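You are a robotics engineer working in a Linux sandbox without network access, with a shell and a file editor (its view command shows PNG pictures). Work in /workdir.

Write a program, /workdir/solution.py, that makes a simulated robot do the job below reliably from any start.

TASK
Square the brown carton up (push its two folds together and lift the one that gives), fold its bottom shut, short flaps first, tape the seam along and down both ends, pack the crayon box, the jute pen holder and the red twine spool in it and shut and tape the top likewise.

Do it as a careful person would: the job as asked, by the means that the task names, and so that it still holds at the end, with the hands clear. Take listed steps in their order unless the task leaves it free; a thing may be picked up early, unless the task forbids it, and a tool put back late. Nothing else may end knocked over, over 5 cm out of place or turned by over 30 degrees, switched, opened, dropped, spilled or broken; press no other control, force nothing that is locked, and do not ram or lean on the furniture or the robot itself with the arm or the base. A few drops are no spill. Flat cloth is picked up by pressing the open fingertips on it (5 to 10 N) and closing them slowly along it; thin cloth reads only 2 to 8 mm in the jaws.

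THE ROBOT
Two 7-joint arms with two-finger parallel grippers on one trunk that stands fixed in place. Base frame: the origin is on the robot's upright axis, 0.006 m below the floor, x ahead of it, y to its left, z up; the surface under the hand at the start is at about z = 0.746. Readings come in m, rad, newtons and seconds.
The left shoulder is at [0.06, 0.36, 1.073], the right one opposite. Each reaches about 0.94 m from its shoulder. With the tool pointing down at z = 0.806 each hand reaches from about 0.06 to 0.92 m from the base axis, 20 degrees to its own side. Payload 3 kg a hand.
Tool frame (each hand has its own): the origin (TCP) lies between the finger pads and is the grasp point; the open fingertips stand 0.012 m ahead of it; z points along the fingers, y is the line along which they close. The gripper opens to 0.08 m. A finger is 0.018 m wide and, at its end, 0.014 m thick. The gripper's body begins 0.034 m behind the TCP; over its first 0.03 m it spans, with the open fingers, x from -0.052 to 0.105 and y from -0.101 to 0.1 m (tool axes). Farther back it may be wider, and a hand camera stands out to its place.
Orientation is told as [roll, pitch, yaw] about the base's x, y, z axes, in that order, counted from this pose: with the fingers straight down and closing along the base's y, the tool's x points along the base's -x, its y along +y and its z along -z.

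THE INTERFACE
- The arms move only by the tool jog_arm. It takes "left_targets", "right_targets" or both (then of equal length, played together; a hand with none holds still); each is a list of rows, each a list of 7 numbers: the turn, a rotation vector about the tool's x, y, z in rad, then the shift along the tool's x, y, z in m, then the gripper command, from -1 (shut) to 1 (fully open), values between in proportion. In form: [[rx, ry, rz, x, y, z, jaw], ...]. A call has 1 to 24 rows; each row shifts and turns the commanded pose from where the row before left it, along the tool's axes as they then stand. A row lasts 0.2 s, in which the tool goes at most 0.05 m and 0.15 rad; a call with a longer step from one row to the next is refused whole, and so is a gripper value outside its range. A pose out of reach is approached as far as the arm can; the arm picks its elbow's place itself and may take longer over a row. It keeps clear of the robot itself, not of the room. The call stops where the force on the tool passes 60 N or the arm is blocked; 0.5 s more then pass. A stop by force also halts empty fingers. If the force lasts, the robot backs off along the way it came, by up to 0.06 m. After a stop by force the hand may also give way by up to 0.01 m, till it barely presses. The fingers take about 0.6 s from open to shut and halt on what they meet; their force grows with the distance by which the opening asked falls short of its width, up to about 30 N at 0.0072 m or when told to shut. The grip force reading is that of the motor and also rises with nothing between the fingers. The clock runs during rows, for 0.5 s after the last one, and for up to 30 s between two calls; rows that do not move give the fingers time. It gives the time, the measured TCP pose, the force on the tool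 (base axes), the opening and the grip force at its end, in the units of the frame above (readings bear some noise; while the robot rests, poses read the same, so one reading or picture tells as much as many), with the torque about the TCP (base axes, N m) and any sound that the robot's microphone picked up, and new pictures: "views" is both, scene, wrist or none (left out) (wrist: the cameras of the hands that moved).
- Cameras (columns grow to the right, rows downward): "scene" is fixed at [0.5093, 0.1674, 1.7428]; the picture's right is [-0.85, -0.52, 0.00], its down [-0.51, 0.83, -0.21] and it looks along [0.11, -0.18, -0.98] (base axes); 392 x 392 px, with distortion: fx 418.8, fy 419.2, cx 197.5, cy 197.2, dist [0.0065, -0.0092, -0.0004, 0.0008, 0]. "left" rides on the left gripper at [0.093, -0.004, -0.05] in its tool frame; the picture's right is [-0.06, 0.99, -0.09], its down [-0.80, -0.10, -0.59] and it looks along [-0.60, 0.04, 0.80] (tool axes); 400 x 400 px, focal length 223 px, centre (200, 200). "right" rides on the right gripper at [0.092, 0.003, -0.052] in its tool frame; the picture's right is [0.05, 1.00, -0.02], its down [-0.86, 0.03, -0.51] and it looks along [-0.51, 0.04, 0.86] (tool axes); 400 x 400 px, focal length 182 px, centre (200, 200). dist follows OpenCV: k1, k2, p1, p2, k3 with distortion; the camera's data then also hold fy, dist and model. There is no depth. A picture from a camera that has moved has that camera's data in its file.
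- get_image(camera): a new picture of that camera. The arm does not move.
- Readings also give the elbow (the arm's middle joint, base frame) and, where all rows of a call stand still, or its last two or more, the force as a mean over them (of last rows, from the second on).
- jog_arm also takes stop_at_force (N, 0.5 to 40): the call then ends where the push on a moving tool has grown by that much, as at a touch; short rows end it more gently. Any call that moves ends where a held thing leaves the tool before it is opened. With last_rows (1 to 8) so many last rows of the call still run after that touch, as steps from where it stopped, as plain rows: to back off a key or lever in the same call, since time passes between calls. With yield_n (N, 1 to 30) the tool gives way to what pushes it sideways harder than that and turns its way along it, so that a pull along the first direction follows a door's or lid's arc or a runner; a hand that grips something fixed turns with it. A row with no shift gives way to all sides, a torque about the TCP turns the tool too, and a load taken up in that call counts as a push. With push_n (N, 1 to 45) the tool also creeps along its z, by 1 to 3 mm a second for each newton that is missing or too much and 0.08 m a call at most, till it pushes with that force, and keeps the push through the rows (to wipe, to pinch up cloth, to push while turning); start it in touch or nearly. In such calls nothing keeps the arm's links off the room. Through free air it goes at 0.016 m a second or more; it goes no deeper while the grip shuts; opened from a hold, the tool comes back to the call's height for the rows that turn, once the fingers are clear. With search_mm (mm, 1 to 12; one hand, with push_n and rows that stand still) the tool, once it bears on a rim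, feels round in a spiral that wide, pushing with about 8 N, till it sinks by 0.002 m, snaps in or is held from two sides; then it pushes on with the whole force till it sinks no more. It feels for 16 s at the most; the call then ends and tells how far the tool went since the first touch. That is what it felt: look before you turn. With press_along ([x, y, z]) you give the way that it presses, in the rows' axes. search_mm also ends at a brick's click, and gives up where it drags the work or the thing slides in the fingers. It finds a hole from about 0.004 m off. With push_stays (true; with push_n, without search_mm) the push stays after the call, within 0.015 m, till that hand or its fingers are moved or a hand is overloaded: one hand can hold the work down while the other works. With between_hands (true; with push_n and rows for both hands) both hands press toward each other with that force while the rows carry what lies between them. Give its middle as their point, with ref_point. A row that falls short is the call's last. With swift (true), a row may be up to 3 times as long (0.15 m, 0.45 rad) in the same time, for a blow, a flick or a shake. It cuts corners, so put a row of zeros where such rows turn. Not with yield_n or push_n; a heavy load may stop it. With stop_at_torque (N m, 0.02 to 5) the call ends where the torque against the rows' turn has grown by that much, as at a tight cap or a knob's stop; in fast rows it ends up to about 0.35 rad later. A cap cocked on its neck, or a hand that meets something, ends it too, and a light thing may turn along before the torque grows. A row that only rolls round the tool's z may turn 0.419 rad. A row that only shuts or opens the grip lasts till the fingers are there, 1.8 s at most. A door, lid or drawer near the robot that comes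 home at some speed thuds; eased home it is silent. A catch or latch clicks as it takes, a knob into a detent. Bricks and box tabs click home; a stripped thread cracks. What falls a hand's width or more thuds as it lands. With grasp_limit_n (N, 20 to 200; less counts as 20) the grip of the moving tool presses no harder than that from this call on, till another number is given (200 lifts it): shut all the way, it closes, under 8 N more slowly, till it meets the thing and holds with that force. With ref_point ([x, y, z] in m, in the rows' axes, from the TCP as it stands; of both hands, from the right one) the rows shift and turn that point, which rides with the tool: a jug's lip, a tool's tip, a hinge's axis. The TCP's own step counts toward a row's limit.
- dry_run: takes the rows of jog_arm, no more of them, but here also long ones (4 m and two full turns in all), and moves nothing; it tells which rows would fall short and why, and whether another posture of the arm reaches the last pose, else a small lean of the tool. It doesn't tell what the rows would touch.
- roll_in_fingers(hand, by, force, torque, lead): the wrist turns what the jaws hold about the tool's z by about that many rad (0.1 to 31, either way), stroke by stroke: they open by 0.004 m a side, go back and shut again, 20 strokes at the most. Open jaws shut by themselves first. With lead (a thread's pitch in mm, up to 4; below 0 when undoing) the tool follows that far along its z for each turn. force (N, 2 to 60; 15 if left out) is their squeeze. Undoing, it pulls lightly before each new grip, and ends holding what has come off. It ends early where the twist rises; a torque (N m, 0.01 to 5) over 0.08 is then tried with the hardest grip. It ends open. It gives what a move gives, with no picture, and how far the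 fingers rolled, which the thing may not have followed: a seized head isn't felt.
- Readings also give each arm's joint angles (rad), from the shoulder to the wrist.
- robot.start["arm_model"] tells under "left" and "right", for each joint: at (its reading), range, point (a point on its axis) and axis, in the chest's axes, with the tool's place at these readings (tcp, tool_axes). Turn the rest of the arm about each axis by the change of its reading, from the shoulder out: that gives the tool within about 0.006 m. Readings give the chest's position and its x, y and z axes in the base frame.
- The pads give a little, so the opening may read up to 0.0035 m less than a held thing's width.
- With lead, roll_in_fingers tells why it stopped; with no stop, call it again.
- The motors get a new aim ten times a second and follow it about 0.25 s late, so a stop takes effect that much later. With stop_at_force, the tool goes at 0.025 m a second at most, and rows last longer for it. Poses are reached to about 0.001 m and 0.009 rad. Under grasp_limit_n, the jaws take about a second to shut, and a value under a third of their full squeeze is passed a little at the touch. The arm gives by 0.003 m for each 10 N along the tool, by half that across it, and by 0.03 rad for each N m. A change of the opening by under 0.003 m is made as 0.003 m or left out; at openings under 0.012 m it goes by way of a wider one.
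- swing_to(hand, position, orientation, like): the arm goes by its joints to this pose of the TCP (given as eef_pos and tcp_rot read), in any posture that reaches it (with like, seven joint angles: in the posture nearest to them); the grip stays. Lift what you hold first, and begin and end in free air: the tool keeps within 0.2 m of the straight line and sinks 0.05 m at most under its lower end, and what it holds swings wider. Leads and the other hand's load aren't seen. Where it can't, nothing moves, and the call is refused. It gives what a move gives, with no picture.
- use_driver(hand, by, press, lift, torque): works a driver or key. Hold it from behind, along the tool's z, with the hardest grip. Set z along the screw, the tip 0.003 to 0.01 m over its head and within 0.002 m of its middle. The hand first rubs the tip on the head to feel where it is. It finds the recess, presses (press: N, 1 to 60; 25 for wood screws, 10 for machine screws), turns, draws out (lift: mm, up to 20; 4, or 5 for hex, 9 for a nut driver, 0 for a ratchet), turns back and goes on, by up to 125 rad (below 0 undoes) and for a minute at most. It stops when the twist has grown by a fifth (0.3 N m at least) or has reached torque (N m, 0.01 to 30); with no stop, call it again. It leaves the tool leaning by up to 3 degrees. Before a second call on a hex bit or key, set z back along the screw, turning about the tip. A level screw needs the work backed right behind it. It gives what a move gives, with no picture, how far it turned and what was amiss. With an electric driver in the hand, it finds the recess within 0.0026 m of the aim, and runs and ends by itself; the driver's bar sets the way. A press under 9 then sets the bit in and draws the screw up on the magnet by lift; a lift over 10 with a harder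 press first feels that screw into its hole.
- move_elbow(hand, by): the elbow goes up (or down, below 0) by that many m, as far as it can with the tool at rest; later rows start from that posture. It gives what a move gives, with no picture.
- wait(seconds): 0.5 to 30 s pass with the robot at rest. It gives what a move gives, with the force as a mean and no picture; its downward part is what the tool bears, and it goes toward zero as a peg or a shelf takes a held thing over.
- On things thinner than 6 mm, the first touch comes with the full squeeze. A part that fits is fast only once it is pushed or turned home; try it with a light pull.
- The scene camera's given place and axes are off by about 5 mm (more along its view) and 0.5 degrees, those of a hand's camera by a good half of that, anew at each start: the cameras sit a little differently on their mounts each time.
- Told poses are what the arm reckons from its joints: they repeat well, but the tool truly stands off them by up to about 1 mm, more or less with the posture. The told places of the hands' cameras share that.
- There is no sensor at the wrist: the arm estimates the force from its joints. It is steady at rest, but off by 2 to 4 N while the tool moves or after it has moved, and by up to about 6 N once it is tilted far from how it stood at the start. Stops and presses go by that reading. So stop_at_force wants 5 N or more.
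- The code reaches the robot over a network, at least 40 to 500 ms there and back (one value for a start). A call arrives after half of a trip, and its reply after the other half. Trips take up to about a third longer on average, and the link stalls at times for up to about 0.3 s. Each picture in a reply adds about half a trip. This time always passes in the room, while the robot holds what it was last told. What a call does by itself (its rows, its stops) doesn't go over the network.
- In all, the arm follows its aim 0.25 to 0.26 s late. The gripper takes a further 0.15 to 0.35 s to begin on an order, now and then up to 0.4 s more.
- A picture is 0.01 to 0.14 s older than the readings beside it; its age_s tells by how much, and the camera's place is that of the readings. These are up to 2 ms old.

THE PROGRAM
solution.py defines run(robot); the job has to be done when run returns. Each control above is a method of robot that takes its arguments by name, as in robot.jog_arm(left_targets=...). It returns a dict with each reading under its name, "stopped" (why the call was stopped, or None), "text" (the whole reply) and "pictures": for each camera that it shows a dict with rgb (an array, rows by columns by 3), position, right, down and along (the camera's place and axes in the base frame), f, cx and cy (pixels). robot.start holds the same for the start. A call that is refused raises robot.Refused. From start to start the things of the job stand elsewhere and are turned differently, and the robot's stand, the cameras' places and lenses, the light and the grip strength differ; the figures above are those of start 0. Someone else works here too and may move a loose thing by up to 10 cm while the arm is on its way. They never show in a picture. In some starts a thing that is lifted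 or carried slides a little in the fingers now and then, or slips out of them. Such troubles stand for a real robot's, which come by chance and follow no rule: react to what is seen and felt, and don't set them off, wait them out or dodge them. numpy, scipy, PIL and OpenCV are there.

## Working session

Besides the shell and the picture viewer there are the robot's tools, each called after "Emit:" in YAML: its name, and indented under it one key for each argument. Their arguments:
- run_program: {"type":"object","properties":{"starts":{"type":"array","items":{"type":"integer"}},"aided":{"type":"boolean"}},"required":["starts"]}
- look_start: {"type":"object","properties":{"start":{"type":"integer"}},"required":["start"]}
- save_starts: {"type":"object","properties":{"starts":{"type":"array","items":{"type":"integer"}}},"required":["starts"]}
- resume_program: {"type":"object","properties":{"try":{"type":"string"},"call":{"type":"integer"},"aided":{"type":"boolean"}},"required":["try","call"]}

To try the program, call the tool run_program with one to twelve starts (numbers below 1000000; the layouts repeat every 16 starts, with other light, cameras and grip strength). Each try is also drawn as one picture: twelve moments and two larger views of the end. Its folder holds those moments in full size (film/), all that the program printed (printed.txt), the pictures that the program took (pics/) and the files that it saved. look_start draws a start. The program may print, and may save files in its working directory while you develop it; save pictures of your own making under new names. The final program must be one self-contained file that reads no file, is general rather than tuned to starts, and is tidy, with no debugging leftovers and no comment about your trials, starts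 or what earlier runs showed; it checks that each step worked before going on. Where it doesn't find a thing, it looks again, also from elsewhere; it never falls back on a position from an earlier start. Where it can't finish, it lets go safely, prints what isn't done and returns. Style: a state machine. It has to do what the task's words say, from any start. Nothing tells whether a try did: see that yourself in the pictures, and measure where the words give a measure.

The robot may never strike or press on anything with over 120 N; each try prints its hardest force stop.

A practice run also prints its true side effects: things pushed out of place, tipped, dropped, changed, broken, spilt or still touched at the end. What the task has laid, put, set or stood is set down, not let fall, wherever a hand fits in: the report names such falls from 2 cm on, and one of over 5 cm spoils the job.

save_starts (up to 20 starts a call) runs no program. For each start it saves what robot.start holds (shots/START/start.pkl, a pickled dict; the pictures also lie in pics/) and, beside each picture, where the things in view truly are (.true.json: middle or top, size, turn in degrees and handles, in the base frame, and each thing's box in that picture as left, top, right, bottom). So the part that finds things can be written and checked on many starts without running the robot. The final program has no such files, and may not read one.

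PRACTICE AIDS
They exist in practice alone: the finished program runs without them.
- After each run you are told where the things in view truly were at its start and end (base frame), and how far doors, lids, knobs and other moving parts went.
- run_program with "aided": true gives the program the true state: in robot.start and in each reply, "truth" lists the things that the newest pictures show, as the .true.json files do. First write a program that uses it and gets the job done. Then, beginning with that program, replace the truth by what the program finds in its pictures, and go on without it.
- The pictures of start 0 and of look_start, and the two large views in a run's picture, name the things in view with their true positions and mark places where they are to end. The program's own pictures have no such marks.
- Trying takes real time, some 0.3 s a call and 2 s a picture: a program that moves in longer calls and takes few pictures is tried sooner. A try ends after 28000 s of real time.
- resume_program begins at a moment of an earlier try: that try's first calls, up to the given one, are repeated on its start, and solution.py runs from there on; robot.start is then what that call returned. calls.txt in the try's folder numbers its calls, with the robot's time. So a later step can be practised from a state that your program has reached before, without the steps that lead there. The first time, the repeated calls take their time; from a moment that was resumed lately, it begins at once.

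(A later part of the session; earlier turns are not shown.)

```bash
cd /workdir && ls && wc -l src/*.py
```

```text
build.py
dry.py
dryall.sh
e1.py
e_data.py
e_flip.py
e_flip0.py
e_long.py
e_long0.py
e_pack.py
e_short.py
e_spread.py
e_square.py
e_stand.py
e_tape1.py
e_tape2.py
e_tape3.py
ed.py
endv.py
fake.py
geo.py
grid.py
h0.pkl
h1.pkl
h2.pkl
kin.py
l0.pkl
l0.png
last.sh
lay.py
lg.sh
lib0.py
lib1.py
log.txt
mkrooms.py
mont.py
montr.py
ov.py
pics
pv.py
r0.pkl
r0.png
rooms.pkl
runs
s0.pkl
s0.png
s1.pkl
s1.png
s2.pkl
s2.png
shots
sm.sh
snd.py
solution.py
src
src_073
start0
state.pkl
t.py
t2.py
tl.sh
tr.py
tv.py
v
vt.py
x.py
   92 src/a_geom.py
  158 src/b_vision.py
   90 src/c_shapes.py
  115 src/d_carton.py
   84 src/dev.py
  153 src/e_hands.py
  311 src/f_room.py
  704 src/g_job.py
 1707 total
```

```bash
cd /workdir && cat src/f_room.py
```

```text
LEANS = (0, 25, 45)


class Thing:
    """Something that is picked up. Its discs (x, y, radius, height) cover it; grips are hand poses in its frame."""

    sizes = slack = ()
    period, squeeze, sure, hand, place = 0, 20, 0.27, "left", None

    def find(self, views, around, shifts, step):
        return search(views, self.shape(*self.sizes), around, shifts, step, self.period / 2, 15)[0]

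    def cover(self):
        discs = np.array(self.discs(), float)
        discs[:, :2] = self.place.world(discs[:, :3] * (1, 1, 0))[:, :2]
        return discs

    def hull(self):
        return self.place.world(np.vstack([circle((x, y, z), radius + 0.003, 12)[:, :3]
                                           for x, y, radius, height in self.discs() for z in (0, height)]))

    def working_grips(self):
        return self.grips()

    def tumbles(self):
        """The thing in the other ways in which it may lie after a fall."""
        return []


class Gun(Thing):
    name, period, squeeze, sure, hand, width = "tape gun", 360, 200, 0.45, "right", 0.022

    def shape(self):
        return GUN

    def discs(self):
        return [(*GUN_HUB[:2], 0.056, 0.06), (0.145, -0.012, 0.035, 0.056), (*GUN_ROLLER[:2], 0.02, 0.056),
                *((x, 0, 0.016, 0.042) for x in (-0.095, -0.06, -0.025, 0.01))]

    def grips(self):
        return [Frame((0, 0, 0.029), tool_axes(-Z, -X), 0.06)]

    def tumbles(self):
        yield FlippedGun()
        for spin, side in ((68, -99), (141, -99), (-83, 83)):
            by_roll = [Frame(vec(*GUN_HUB[:2], 0.028) + 0.036 * toward(side), tool_axes(-toward(side), toward(side + quarter)), OPEN)
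                       for quarter in (-90, 90)]
            yield Toppled(self, GUN_EDGEWISE, spin, by_roll, 0.054, 45)


class CrayonBox(Thing):
    name, period, sure = "crayon box", 180, 0.22
    sizes, slack, shape = (0.05, 0.025, 0.024), (0.004, 0.002, 0.002), staticmethod(box_shape)
    width = property(lambda self: 2 * self.sizes[1])

    def discs(self):
        return [(x, 0, 0.033, self.sizes[2]) for x in (-0.028, 0.028)]

    def grips(self, leans=LEANS, off_middle=0.0, depth=0.004):
        return [Frame((end * off_middle, 0, self.sizes[2] - depth), leaning(-end * X, lean, end * X), self.width + 0.022)
                for end in (1, -1) for lean in leans]

    def working_grips(self):
        """Near either end and leaning back over the box, as the hand has to lean to get down into the carton."""
        return self.grips([10], 0.033, 0)


class Round(Thing):
    width = property(lambda self: 2 * self.sizes[0])

    def discs(self):
        return [(0, 0, *self.sizes)]

    def grips(self, leans=LEANS):
        return [Frame((0, 0, self.sizes[1] - 0.01), leaning(-toward(yaw), lean, toward(yaw)), min(self.width + 0.022, OPEN))
                for yaw in range(0, 360, 15) for lean in leans]

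    def working_grips(self):
        return self.grips([self.lean])

    def tumbles(self):
        grip = Frame((0, 0, self.sizes[1] - 0.014), leaning(X, 45, X), OPEN)
        yield Toppled(self, lying_shape(*self.sizes, self.red), 0, [grip], self.width, 20)


class Spool(Round):
    name, lean, sure, red = "twine spool", 26, 0.4, True
    sizes, slack, shape = (0.0245, 0.043), (0.0015, 0.0015), staticmethod(spool_shape)


class Holder(Round):
    name, lean, sure, red = "pen holder", -5, 0.33, False
    sizes, slack, shape = (0.028, 0.071), (0.003, 0.005), staticmethod(holder_shape)


class Toppled(Thing):
    """A thing that lies on the rim of its first disc, spun about it by so many degrees."""

    period = 360

    def __init__(self, thing, shape, spin, grips, width, askew):
        self.name, self.hand, self.squeeze, self.width, self.askew = thing.name, thing.hand, thing.squeeze, width, askew
        x, y, self.radius, _ = thing.discs()[0]
        self.middle, axes = vec(x, y, 0), turn(Y, -90) @ turn(Z, spin)
        self.lie = Frame(self.radius * Z - axes @ self.middle, axes)
        self.own_shape, self.own_grips = shape, grips

    def shape(self):
        return posed(self.own_shape, self.lie)

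    def grips(self):
        return [carried(self.lie, grip) for grip in self.own_grips]

    def ways(self, grip):
        """The hand's way up from here, and down to where the thing is let go: askew, but so that it sinks on its foot."""
        axes = self.lie.axes.T @ grip.axes
        onward = toward(bearing(axes[:, 2]))
        rim, tilt = self.middle + self.radius * onward, turn(np.cross(Z, onward), self.askew)
        last = Frame(rim + tilt @ (self.lie.local(grip.point) - rim), tilt @ axes, 0)
        return [grip.shifted(0.1 * Z, 0)], [last.shifted(0.12 * Z), last]


class FlippedGun(Thing):
    """The tape gun with its plate up."""

    name, period, hand, width = Gun.name, Gun.period, Gun.hand, Gun.width

    def shape(self):
        return posed(GUN_FROM_BELOW, Frame(0.058 * Z, turn(X, 180)))

    def grips(self):
        return [Frame((-0.088, 0, 0.023), tool_axes(-Z, end * X), 0.06) for end in (-1, 1)]

    def ways(self, grip):
        """Held lightly by the end of its handle, it swings between the fingers: up to hang, and down on its other side."""
        length = GUN_ROLLER[0] - grip.point[0]

        def raised(angle, axes):
            return Frame((GUN_ROLLER[0] - length * cos(angle), 0, 0.029 * cos(angle) + (length + 0.012) * sin(angle)), axes, 0)

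        up = [raised(angle, grip.axes) for angle in range(10, 91, 10)]
        down = [raised(angle, turn(Y, -angle / 3) @ turn(Z, 180) @ grip.axes) for angle in range(80, -1, -10)]
        return [*up, up[-1].shifted(0.03 * Z)], [down[0].shifted(0.03 * Z), *down]


def carried(place, grip):
    return Frame(place.world(grip.point), place.axes @ grip.axes, grip.gap)


def twist(hand, axes):
    """By how many degrees a hand that points down is turned from where it is most at ease."""
    return abs(wrap(bearing(axes[:, 0]) - HANDS[hand] * 110))


def hand_balls(pose):
    """Balls that cover a hand: their middles in the base frame, and their radii."""
    balls = [(0, y, z, 0.024) for y in np.linspace(-0.08, 0.08, 7) for z in (-0.056, -0.09)]
    balls += [(0, side * (pose.gap / 2 + y), z, 0.01) for side in (-1, 1) for y, z in ((0.006, 0.003), (0.017, -0.024))]
    balls += [(0.09, 0, -0.063, 0.022), (-0.04, 0, -0.06, 0.02), (0, 0, -0.15, 0.05), (0, 0, -0.22, 0.055)]
    balls = np.array(balls)
    return pose.world(balls[:, :3]), balls[:, 3]


def beyond(place, points, low, high):
    """The distance of points from a box (or, with two bounds each, an oblong) that is given in a frame."""
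    local = place.local(points)[..., :len(low)]
    return np.linalg.norm(np.maximum(np.maximum(low - local, local - high), 0), axis=-1)


class Room:
    """Where everything stands, and where there is room."""

    SHOULDERS = {"left": vec(0.06, 0.36, 1.073), "right": vec(0.06, -0.36, 1.073)}

    def __init__(self):
        self.table = self.leaflet = self.flat = self.work = self.rolling = None
        self.backed = HANDS["left"]
        self.gun, self.box, self.spool, self.holder = Gun(), CrayonBox(), Spool(), Holder()
        self.loose = [self.gun, self.spool, self.holder, self.box]

    @property
    def goods(self):
        """What is still to be packed, in order."""
        return [thing for thing in (self.box, self.spool, self.holder) if thing in self.loose]

    def set_height(self, z):
        for place in (self.table, self.leaflet, self.flat, *(thing.place for thing in self.loose)):
            place.point[2] = z

    def from_leaflet(self, points):
        x, y, z = np.moveaxis(self.leaflet.local(points), -1, 0)
        face = (z * LEAFLET_LEAN - x * LEAFLET_TOP) / np.hypot(LEAFLET_LEAN, LEAFLET_TOP)
        return np.max([face, np.abs(y) - LEAFLET_HALF, x - LEAFLET_DEPTH, z - LEAFLET_TOP], 0)

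    def from_rim(self, points):
        x, y, _ = np.moveaxis(self.table.local(points), -1, 0)
        return np.minimum(x, TABLE_HALF - np.abs(y))

    def from_wall(self, points):
        """The distance from the wall along the table's left end, and from the window sill in front of it."""
        x, y, _ = np.moveaxis(self.table.local(points), -1, 0)
        return TABLE_HALF - y - SILL * (x < 0.05)

    def wrist_room(self, points):
        """What is left between the wall and the widest part of a wrist at these points."""
        return self.from_wall(points) - 0.13

    def from_thing(self, thing, points):
        discs = thing.cover()
        aside = np.linalg.norm(points[..., None, :2] - discs[:, :2], axis=-1) - discs[:, 2]
        return np.maximum(aside, points[..., None, 2] - self.table.point[2] - discs[:, 3]).min(-1)

    def others(self, thing):
        return [other for other in self.loose if other.name != thing.name and other.place]

    def clearance(self, points, but):
        things = [self.from_thing(thing, points) for thing in self.others(but)]
        return np.min([self.from_leaflet(points), self.from_wall(points), *things], 0)

    def from_flat(self, points, place=None):
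        return beyond(place or self.flat, points, vec(-FLAT_DEPTH, -FLAT_HALF), vec(FLAT_DEPTH, FLAT_HALF))

    def from_work(self, points, tall):
        """The distance from where carton and hands pass low over the table."""
        zones = [(vec(-0.14, -0.24), vec(0.14, 0.21)), (vec(-0.05, -0.31), vec(0.08, 0.4 if tall else 0.3))]
        way = [self.flat, *self.flat.way_to(self.squaring)]
        return np.min([*(beyond(place, points, *zone) for place in (self.work, self.rolling) for zone in zones),
                       *(self.from_flat(points, place) for place in way),
                       *(beyond(place, points, vec(FOLD_GRIP - 0.03, -0.255), vec(FOLD_GRIP + 0.03, 0.255)) for place in way)], 0)

    @property
    def squaring(self):
        return self.rolling.moved(y=-0.035 * self.backed)

    def stretch(self, hand, points):
        return np.linalg.norm(points - self.SHOULDERS[hand], axis=-1)

    def nearer_hand(self, point):
        return min(HANDS, key=lambda hand: self.stretch(hand, point))

    def lookout(self, hand, point):
        """The spot nearest to a point that a hand reaches above all that stands on the table."""
        spots = self.table.moved(0.25, z=0.31).world(square_grid(0.25, TABLE_HALF, 0.02))
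        stretch = self.stretch(hand, spots + WRIST * Z)
        spots = spots[(self.wrist_room(spots) > 0.02) & (stretch > 0.38) & (stretch < 0.72)]
        return spots[np.linalg.norm(spots - point, axis=1).argmin()]

    def bare_spot(self):
        """A hand, and a spot within its reach where it can touch the table."""
        spots = self.flat.world(square_grid(0.3, 0.45, 0.01))
        centres, radii = hand_balls(Frame(TIP * Z, DOWN, 0.02))
        free = np.min([(self.clearance(spots[:, None] + centres) - radii).min(1),
                       self.from_flat(spots) - 0.02, self.from_rim(spots) - 0.02], 0)
        merits = {hand: np.minimum(free, 0.04) - 10 * (self.stretch(hand, spots + 0.22 * Z) - 0.5) ** 4 for hand in HANDS}
        hand = max(HANDS, key=lambda hand: merits[hand].max())
        return hand, spots[merits[hand].argmax()]

    def choose_work_place(self):
        """The place and heading for the standing carton that leaves the arms and the tape gun most room.

        Rolling the carton over takes more width, and is done farther along the table if the wall is near."""
        spots = vec(0.57, -0.1, self.table.point[2]) + square_grid(0.2, 0.45, 0.005)
        choices = []
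        for heading in range(-30, 21, 2):
            def at(*offset):
                return spots + turn(Z, heading) @ offset

            wants = [(self.from_rim(spots), 0.125), (self.from_rim(at(0, 0.15, 0)), 0.02), (self.from_rim(at(0, -0.22, 0)), 0.02),
                     *((self.from_leaflet(at(*point)), 0.02) for point in
                       [(0.35, -0.034, 0.145), (0.35, -0.11, 0.145), (0.32, -0.29, 0.17),
                        (0.13, 0.15, 0), (0.13, -0.03, 0), (0.13, -0.22, 0), (0.09, -0.45, 0.07)]),
                     (self.from_wall(at(0.08, 0.45, 0)), 0), (self.from_thing(self.gun, spots), 0.17),
                     (np.linalg.norm(spots - self.gun.place.point, axis=1), 0.24),
                     (0.765, self.stretch("right", at(0.262, -0.2, 0.32))), (self.stretch("right", at(-0.28, -0.18, 0.2)), 0.295),
                     (0.77, self.stretch("left", at(-0.07, 0, 0.45))), (spots[:, 0], 0.38 + 0.43 * spots[:, 1] - 0.012 * heading),
                     (3 * self.stretch("right", at(-0.365, 0, 0.375)), 3 * 0.165)]
            cost = sum(np.maximum(need - have, 0) ** 2 for have, need in wants)
            cost += 0.005 * (np.sum((spots[:, :2] - (0.58, 0)) ** 2, 1) + (0.004 * heading) ** 2)
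            choices.append((cost.min(), heading, spots[cost.argmin()]))
        _, heading, spot = min(choices)
        self.work = Place(spot, heading)
        self.rolling = Place(spot - max(0.045 - self.from_wall(self.work.at(0.08, 0.45)), 0) * self.table.left, heading)
        for thing in self.goods:
            thing.hand = "left" if self.stretch("left", self.rolling.at(z=0.33)) < 0.74 else "right"

    def in_the_way(self, thing):
        discs = thing.cover()
        points = np.column_stack([discs[:, :2], np.full(len(discs), self.table.point[2])])
        return (self.from_work(points, thing is self.holder) - discs[:, 2]).min() < 0

    def parking(self, thing, grip):
        """The nearest place for a thing that is off the work and leaves room to take it again."""
        spots = self.table.at(0.25) + square_grid(0.25, TABLE_HALF, 0.015) @ self.table.axes.T
        discs = np.array(thing.discs())
        yaws = range(-60, 61, 10) if thing is self.gun else thing.place.yaw + np.arange(0, 360, 15)
        choices = []
        for yaw in yaws:
            points = spots[:, None] + (discs[:, :3] * (1, 1, 0)) @ turn(Z, yaw).T
            wants = [(self.from_work(points, thing is self.holder), 0.015, 3), (self.from_rim(points), 0.02, 3),
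                     (self.clearance(points, thing), 0.035, 3), (self.clearance(points, thing), 0.08, 0.1)]
            cost = sum(weight * np.maximum(need - (have - discs[:, 2]).min(1), 0) for have, need, weight in wants)
            wrists = spots + turn(Z, yaw) @ grip.at(z=-WRIST)
            stretch = self.stretch(thing.hand, wrists + 0.09 * Z)
            cost += np.maximum([stretch - 0.7, 0.33 - stretch, 0.015 - self.wrist_room(wrists)], 0).sum(0)
            cost += 0.02 * np.linalg.norm(spots - thing.place.point, axis=1) + 0.00002 * abs(wrap(yaw - thing.place.yaw))
            cost += 0.001 * max(twist(thing.hand, turn(Z, yaw) @ grip.axes) - (120 if thing is self.gun else 80), 0)
            choices.append((cost.min(), yaw, spots[cost.argmin()]))
        _, yaw, spot = min(choices)
        return Place(spot, yaw)
```

```bash
cd /workdir && sed -n 1,360p src/g_job.py
```

```text
ROLLER, LEG, FAR_PITCH, NEAR_PITCH = vec(-0.184, -0.036, 0), 0.044, -33, 60


class Job:
    """The job as a state machine: each state is a method that does one step, checks it and gives the next state."""

    def __init__(self, robot):
        self.hands, self.room = Hands(robot), Room()
        self.carton = self.gun_home = self.held = self.lost = None
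        self.taped, self.setbacks = set(), Counter()
        self.lookouts = cycle([(0.36, 0.27, 1.2), (0.4, 0.22, 1.14), (0.32, 0.32, 1.15)])

    # Looking

    def rest(self, place, height, bearings=(130, -130)):
        """Both hands go to either side above a place, and give their views of it."""
        poses = {hand: Frame(place.point + 0.2 * outward + height * Z, leaning(outward, 5, outward), OPEN)
                 for hand, outward in zip(HANDS, (toward(place.yaw + angle) for angle in bearings))}
        with suppress(Shortfall):
            self.hands.move({hand: [pose] for hand, pose in poses.items()})
        for hand, pose in poses.items():
            self.hands.relax(hand, pose)
        self.hands.trail.clear()
        return [self.hands.view(hand) for hand in HANDS]

    def stand_back(self):
        """Raises the hands out of the scene camera's way, to another place each time."""
        x, y, z = next(self.lookouts)
        self.hands.both(lambda side: [Frame((x, side * y, z), DOWN, OPEN)])
        self.hands.trail.clear()

    def make_way(self, hand):
        """Takes the other hand out of this one's way."""
        other, side = next(pair for pair in HANDS.items() if pair[0] != hand)
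        self.hands.one(other, Frame((0.35, side * 0.27, 1.08), self.hands.aim[other].axes))

    def see_flat(self):
        room = self.room
        views = self.rest(Place(room.flat.point, room.flat.yaw / 2), 0.3)
        score, place = search(views, FLAT, room.flat, square_grid(0.13, 0.13, 0.012), 0.012, 45, 5)[0]
        if score < 0.25:
            raise Setback("the flat carton is not where it was")
        shift, room.flat = place.distance(room.flat), place
        return shift

    def see_carton(self, views=None, **expected):
        carton = replace(self.carton, **expected)
        for bearings in ((130, -130), (90, -90), (160, -50)):
            score, seen = carton.fitted(views or self.rest(carton.place, 0.34 if carton.upright else 0.4, bearings))
            if score > 0.26:
                self.carton = seen
                return seen
            views = None
        raise Setback("the carton does not stand as it should")

    def see_thing(self, thing, span=0.13):
        """Looks for a thing near where it was, from where its hand is, and tells whether it is there."""
        views = [self.hands.view(thing.hand)]
        shifts = square_grid(span, span, 0.008)
        near = thing.find(views, thing.place, square_grid(0.016, 0.016, 0.008), 0.008)
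        far = thing.find(views, thing.place, shifts[self.room.clearance(thing.place.world(shifts), thing) > 0.015], 0.008)
        score, place = far if far[0] > near[0] + 0.08 * (near[0] > thing.sure) else near
        if score > thing.sure:
            place, thing.sizes = polish(views, thing.shape, place, type(thing).sizes, thing.slack)
            thing.place = Place(place.point, place.yaw if thing.period else thing.place.yaw)
        return score > thing.sure

    def seek(self, forms, views, near=None, beside=None):
        """The score, place and form of the best match on the table, near a place or else where beside(spots) > 0."""
        room, step = self.room, 0.024 if forms[0] is self.room.gun else 0.012
        bodies = [room.leaflet.world(LEAFLET[:, :3]), *(thing.hull() for thing in room.others(forms[0]))]
        for view, body in product(views, bodies + ([self.carton.hull()] if self.carton else [])):
            view.hide(body)
        middle = near or room.table.moved(0.28)
        shifts = square_grid(0.17, 0.17, step) if near else square_grid(0.29, TABLE_HALF, step)
        free = room.clearance(middle.world(shifts), forms[0]) > 0.015
        if beside:
            free &= beside(middle.world(shifts)) > 0
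        return max(((*form.find(views, middle, shifts[free], step), form) for form in forms), key=lambda found: found[0])

    def look_down(self, place):
        """Two views of a place from the nearer hand, turned two ways."""
        hand = self.room.nearer_hand(place.point)
        self.make_way(hand)
        for camera in (HANDS[hand] * Y, -X):
            self.hands.one(hand, Frame(self.room.lookout(hand, place.point), tool_axes(-Z, camera), OPEN))
            yield self.hands.view(hand)

    def hunt(self, thing):
        """Looks for a thing where it was last and then all over the table, and gives it as it lies, if it is found."""
        forms, tried = [thing, *thing.tumbles()], []
        place = Place((*thing.place.point[:2], self.room.table.point[2]))
        for _ in range(4):
            if tried:
                self.stand_back()
                views = [View(self.hands.picture("scene")), *map(self.hands.view, HANDS)]
                place = self.seek(forms, views, beside=lambda spots: np.linalg.norm(spots[:, None] - tried, axis=2).min(1) - 0.06)[1]
            tried.append(place.point)
            score, place, form = self.seek(forms, list(self.look_down(place)), near=place)
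            self.hands.trail.clear()
            if score > form.sure:
                thing.place = form.place = place
                return form
        return None

    # Getting ready

    def survey(self):
        hands, room = self.hands, self.room
        start = hands.robot.start["pictures"]
        shots = {hand: [(View(start[hand]), hands.pose(hand))] for hand in HANDS}
        self.stand_back()
        views = [View(hands.picture("scene"))]
        for hand in HANDS:
            picture = hands.picture(hand)
            hands.mount_error[hand] = mount_error(shots[hand] + [(View(picture), hands.pose(hand))])
            views.append(View(picture, hands.pose(hand), hands.mount_error[hand]))
        score, flat = search(views, FLAT, Place((0.58, 0, 0.74)), square_grid(0.24, 0.62, 0.024), 0.024, 72, 8, 20)[0]
        views += self.rest(Place(flat.point, bearing(flat.point)), 0.36)
        near = square_grid(0.03, 0.03, 0.006)
        score, flat = max((search(views[1:], FLAT, flat.moved(z=z), near, 0.006, 6, 2, 1)[0]
                           for z in np.arange(-0.03, 0.031, 0.004)), key=lambda pair: pair[0])
        if score < 0.25:
            raise Setback("the flat carton is not to be seen")
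        room.flat = flat
        front = Place(flat.point, bearing(flat.point)).moved(-0.2)
        room.table = search(views, TABLE, front, square_grid(0.2, 0.3, 0.03), 0.03, 36, 4, 20)[0][1]
        room.leaflet = search(views, LEAFLET, room.table.moved(0.42), square_grid(0.18, 0.36, 0.024), 0.024, 42, 7, 20)[0][1]
        for thing in room.loose:
            score, thing.place, _ = self.seek([thing], views, beside=room.from_flat)
            if score < thing.sure / 2:
                raise Setback(f"the {thing.name} is not to be seen")
        return self.feel_table

    def feel_table(self):
        hands, room = self.hands, self.room
        self.stand_back()
        hand, spot = room.bare_spot()
        pose = Frame(spot + TIP * Z, DOWN, 0.02)
        hands.one(hand, pose.shifted(0.2 * Z), pose.shifted(0.015 * Z))
        if not hands.one(hand, pose.shifted(-0.015 * Z), step=0.002, stop_at_force=6):
            raise Setback("the table is not where it was seen")
        room.set_height(hands.pose(hand).point[2] - TIP)
        hands.one(hand, pose.shifted(0.25 * Z))
        self.gun_home = room.gun.place
        room.choose_work_place()
        return self.make_room

    def make_room(self):
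        room = self.room
        for thing in (room.gun, room.holder, room.spool, room.box):
            if room.in_the_way(thing):
                self.park(thing)
                if room.in_the_way(thing):
                    raise Setback(f"there is no room for the {thing.name}")
                return self.make_room
        return self.slide

    def slide(self):
        """The hands slide the flat carton by its folds to where it is squared. If only one reaches, it pushes it nearer."""
        room, goal = self.room, self.room.squaring
        if self.see_flat() > 0.03:
            raise Setback("the flat carton does not lie where it should")
        if room.flat.distance(goal) < 0.012 and abs(room.flat.yaw - goal.yaw) < 3:
            return self.square
        stretch = {hand: room.stretch(hand, room.flat.at(FOLD_GRIP, side * 0.125, 0.22)) for hand, side in HANDS.items()}
        used, low = list(HANDS), 0.003
        if max(stretch.values()) > 0.79:
            used, low = [min(HANDS, key=stretch.get)], -0.001
            goal = Place(room.flat.point - 0.12 * HANDS[used[0]] * Y, room.flat.yaw)
            self.make_way(used[0])

        def hold(side, off, height):
            axes = leaning(-side * Y, 7, -X)
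            return Frame(vec(FOLD_GRIP, side * (FLAT_HALF + off), height) - axes @ (0, side * OPEN / 2, TIP), axes, OPEN)

        def through(*stations, **pace):
            self.hands.move({hand: [carried(place, hold(HANDS[hand], *how)) for place, *how in stations] for hand in used}, **pace)

        through((room.flat, 0.008, 0.13), (room.flat, 0.008, 0.025))
        through((room.flat, 0.008, low), (room.flat, -0.005, low), step=0.005)
        through(*((place, -0.005, low) for place in room.flat.way_to(goal)), (goal, 0.008, 0.006), (goal, 0.008, 0.1),
                step=0.015, spin=0.08)
        room.flat = goal
        return self.slide

    # Picking and placing

    def hand_clearance(self, pose, thing):
        centres, radii = hand_balls(pose)
        room = self.room.clearance(centres, thing)
        if self.carton:
            room = np.minimum(room, self.carton.distance(centres))
        return min(*(room - radii), self.room.wrist_room(pose.at(z=-WRIST)))

    def choose_grip(self, thing, grips):
        """The grip, if any, that has room and comes most easily to the thing's hand."""
        def cost(grip):
            pose = carried(thing.place, grip)
            return 30 * max(0.015 - self.hand_clearance(pose, thing), 0) + (twist(thing.hand, pose.axes) / 250) ** 2 + grip.axes[2, 2]

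        for grip in sorted(grips, key=cost):
            pose = carried(thing.place, grip)
            if self.hand_clearance(pose, thing) < -0.015:
                break
            if self.room.stretch(thing.hand, pose.at(z=-WRIST)) < 0.8 and self.hands.reaches(thing.hand, pose.shifted(0.2 * Z), pose):
                return grip
        return None

    def approach(self, thing, grips):
        """Brings the hand to just above a thing, looking at it twice on the way, and gives the grip out of grips()."""
        hands, seen = self.hands, True
        for _ in range(4):
            grip = seen and self.choose_grip(thing, grips())
            if not grip:
                break
            hands.one(thing.hand, carried(thing.place, grip).shifted(0.22 * Z))
            hands.trail.clear()
            for height in (0.13, 0.05):
                was = thing.place
                hands.one(thing.hand, carried(was, grip).shifted(height * Z), step=0.025)
                seen = self.see_thing(thing)
                if not seen or was.distance(thing.place) > 0.02 or abs(wrap(was.yaw - thing.place.yaw)) > 15:
                    break
            else:
                return grip
            hands.retrace()
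        self.lost = self.lost or thing
        raise Setback(f"the {thing.name} is " + ("out of reach" if seen else "not where it was seen"))

    def take(self, thing, grips=None):
        hands, hand, grip = self.hands, thing.hand, self.approach(thing, grips or thing.grips)
        pose = carried(thing.place, grip)
        if hands.one(hand, pose.shifted(0.04 * Z), pose, step=0.005, stop_at_force=8):
            raise Setback(f"the fingers met something on the way down to the {thing.name}")
        if abs(hands.grip(hand, 0, grasp_limit_n=thing.squeeze) - thing.width) > 0.008:
            raise Setback(f"the fingers did not get the {thing.name}")
        self.held = thing
        return grip

    def put(self, pose, place, deeper=0.002):
        """Lowers what is held to a pose of the hand, or until it stands, and leaves it at that place."""
        hands, thing, hand = self.hands, self.held, self.held.hand
        if self.lost_hold():
            raise Setback(f"the {thing.name} has slipped out")
        hands.one(hand, pose.shifted(0.02 * Z, 0), step=0.02)
        hands.one(hand, pose.shifted(-deeper * Z, 0), step=0.003, stop_at_force=8)
        hands.grip(hand, hands.pose(hand).gap + 0.014)
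        hands.trail.clear()
        self.held, thing.place = None, place
        out = hands.aim[hand].shifted(-0.08 * abs(pose.axes[2, 1]) * pose.axes[:, 2])  # from under it, if a finger is there
        hands.one(hand, out, out.shifted(0.2 * Z), step=0.025)

    def park(self, thing, place=None):
        """Carries a thing out of the way, or to a place, as low as the others allow, and sets it down."""
        self.make_way(thing.hand)
        grip = self.take(thing)
        way = [thing.place, *thing.place.way_to(place or self.room.parking(thing, grip))]
        low = all(self.hand_clearance(carried(step, grip), thing) > 0
                  and self.room.clearance(step.point, thing) > 0.05 for step in way) and thing is not self.room.gun
        lift = (0.02 if low else 0.085) * Z
        self.hands.one(thing.hand, *(carried(step, grip).shifted(lift, 0) for step in way), step=0.025)
        self.put(carried(way[-1], grip), way[-1])

    # Squaring the carton and turning it

    def square(self):
        """One hand backs a fold while the other pushes the opposite fold toward it and lifts it, if it gives."""
        hands, flat, side = self.hands, self.room.flat, self.room.backed
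        backer, lifter = list(HANDS)[::side]
        outward = side * flat.left

        def fold(angle):
            return flat.point + outward * (FLAT_HALF - 0.04 * min(1, 1 - cos(angle)))

        def backing(angle, push, rise=0.0):
            lean = np.clip((angle - 50) / 2, 0, 22)
            height = 0.001 + 0.018 * sin(lean)
            block = vec(0.046 * cos(lean) - 0.055 * sin(lean), height + 0.046 * sin(lean) + 0.055 * cos(lean))
            inward = min(-BOARD * sin(angle), ((block[1] - BOARD) * cos(angle) - BOARD) / sin(angle) - block[0])
            axes = leaning(outward, lean, outward)
            return Frame(fold(angle) - outward * (inward + push) + Z * (height + rise) - axes @ (-0.009, 0, TIP), axes, 0.04)

        def lifting(angle, push, rise=0.0):
            axes = leaning(-outward, 4.5, -flat.ahead)
            pad = fold(angle) - outward * (0.22 + 0.15 * cos(angle) + BOARD * sin(angle) - push)
            return Frame(pad + Z * (0.003 + 0.15 * sin(angle) + rise) - axes @ (0, -side * OPEN / 2, TIP), axes, OPEN)

        def through(stations, step=0.005):
            hands.move({backer: [backing(*s) for s in stations], lifter: [lifting(*s) for s in stations]}, step=step)

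        through([(2, -0.015, 0.15), (2, -0.008, 0.02), (2, -0.008)], 0.03)
        through([(2, 0.01), (4, 0.014), (7, 0.016), (10, 0.012)])
        through([(15, 0.008), (20, 0.006), (30, 0.005), (40, 0.004), (48, 0.003)])
        if np.linalg.norm(hands.force(lifter)) > 16:
            self.room.backed = -side
            raise Setback(f"the {lifter} fold does not give")
        through([(angle, 0.003) for angle in range(60, 91, 10)])
        hands.move({backer: [backing(97, 0.003)], lifter: [lifting(97, 0.003, -0.003)]}, step=0.005)
        hands.one(backer, backing(97, -0.012), backing(97, -0.02, 0.003), backing(97, -0.025, 0.04),
                  backing(97, -0.1, 0.15), backing(97, -0.14, 0.25))
        hands.one(lifter, *(lifting(angle, 0, -0.004) for angle in (100, 110, 120, 127, 133, 127, 120, 110, 100, 90)),
                  lifting(90, -0.005, 0.05), step=0.01)
        self.carton = Carton(Place(fold(90) - 0.11 * outward, flat.yaw), "lying", skew=14 * side)
        return self.stand_up

    def roll_over(self, half, grasp, release, tilt):
        """Both hands squeeze the carton, lift it, roll its near side up and set it on the rolling place, which it gives.

        grasp and release are where the fingertips are at first and at last, as (ahead, up) from the carton's place."""
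        hands, place = self.hands, self.carton.place
        goal = Place(self.room.rolling.point, place.yaw)
        start, target = place.at(grasp[0], 0, grasp[1]), goal.at(release[0], 0, release[1])
        top = vec(*(start + target)[:2] / 2, place.point[2] + 0.192)

        def squeeze(side, point, roll, reach=half - 0.003):
            camera, dip = Z * sin(roll) - place.ahead * cos(roll), tilt * roll / 90
            axes = tool_axes(-side * place.left * cos(dip) - camera * sin(dip), camera)
            return Frame(point + side * place.left * (reach + 0.009 * sin(dip)) - axes @ (0, 0, TIP), axes, 0.03)

        def above(side, off, rise, lean):
            outward = side * place.left
            return Frame(start + (half + off) * outward + rise * Z, leaning(outward, lean, -place.ahead), 0.03)

        def beside(side, rise):
            return squeeze(side, start + rise * Z, 0, half + 0.025 + 0.12 * max(sin(-side * self.carton.skew), 0))

        hands.both(lambda side: [above(side, 0.11, 0.16, 0), above(side, 0.06, 0.14, 50)])
        hands.raise_elbow("left")
        hands.both(lambda side: [beside(side, 0.11)])
        hands.raise_elbow("left")
        hands.both(lambda side: [beside(side, 0)])
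        hands.both(lambda side: [squeeze(side, start, 0)], step=0.005)
        hands.both(lambda side: [squeeze(side, top, roll) for roll in range(0, 91, 10)]
                   + [squeeze(side, target + 0.01 * Z, 90)], step=0.02, spin=0.1)
        hands.both(lambda side: [squeeze(side, target, 90), squeeze(side, target, 90, half + 0.025)], step=0.004)
        hands.trail.clear()
        hands.both(lambda side: [squeeze(side, vec(*target[:2], place.point[2] + 0.28), 90, half + 0.035)])
        return goal

    def stand_up(self):
        if abs(self.see_carton().skew) > 35:
            raise Setback("the carton does not stay square")
        place = self.roll_over(HALF_LENGTH, (0, 0.118), (0.04, 0.129), 0)
        self.see_carton(place=place, stance="across", skew=0)
        return self.fold_short

    def tip_on_end(self):
        place = self.roll_over(HALF_WIDTH, (0, 0.129), (0.035, 0.114), 8)
        self.see_carton(place=place.moved(0.035), stance="on end")
        return self.set_upright

    def set_upright(self):
        place = self.roll_over(HALF_WIDTH, (-0.035, 0.145), (0.031, 0.09), 8)
        self.see_carton(place=place, stance="along", upright=True, flaps=(0, 0, 0, 0), shut=False)
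        return self.spread

    def swivel(self, stance):
        """The right hand pinches a long flap and turns the carton by a quarter, back onto the work place."""
        carton, work = self.carton, self.room.work
```

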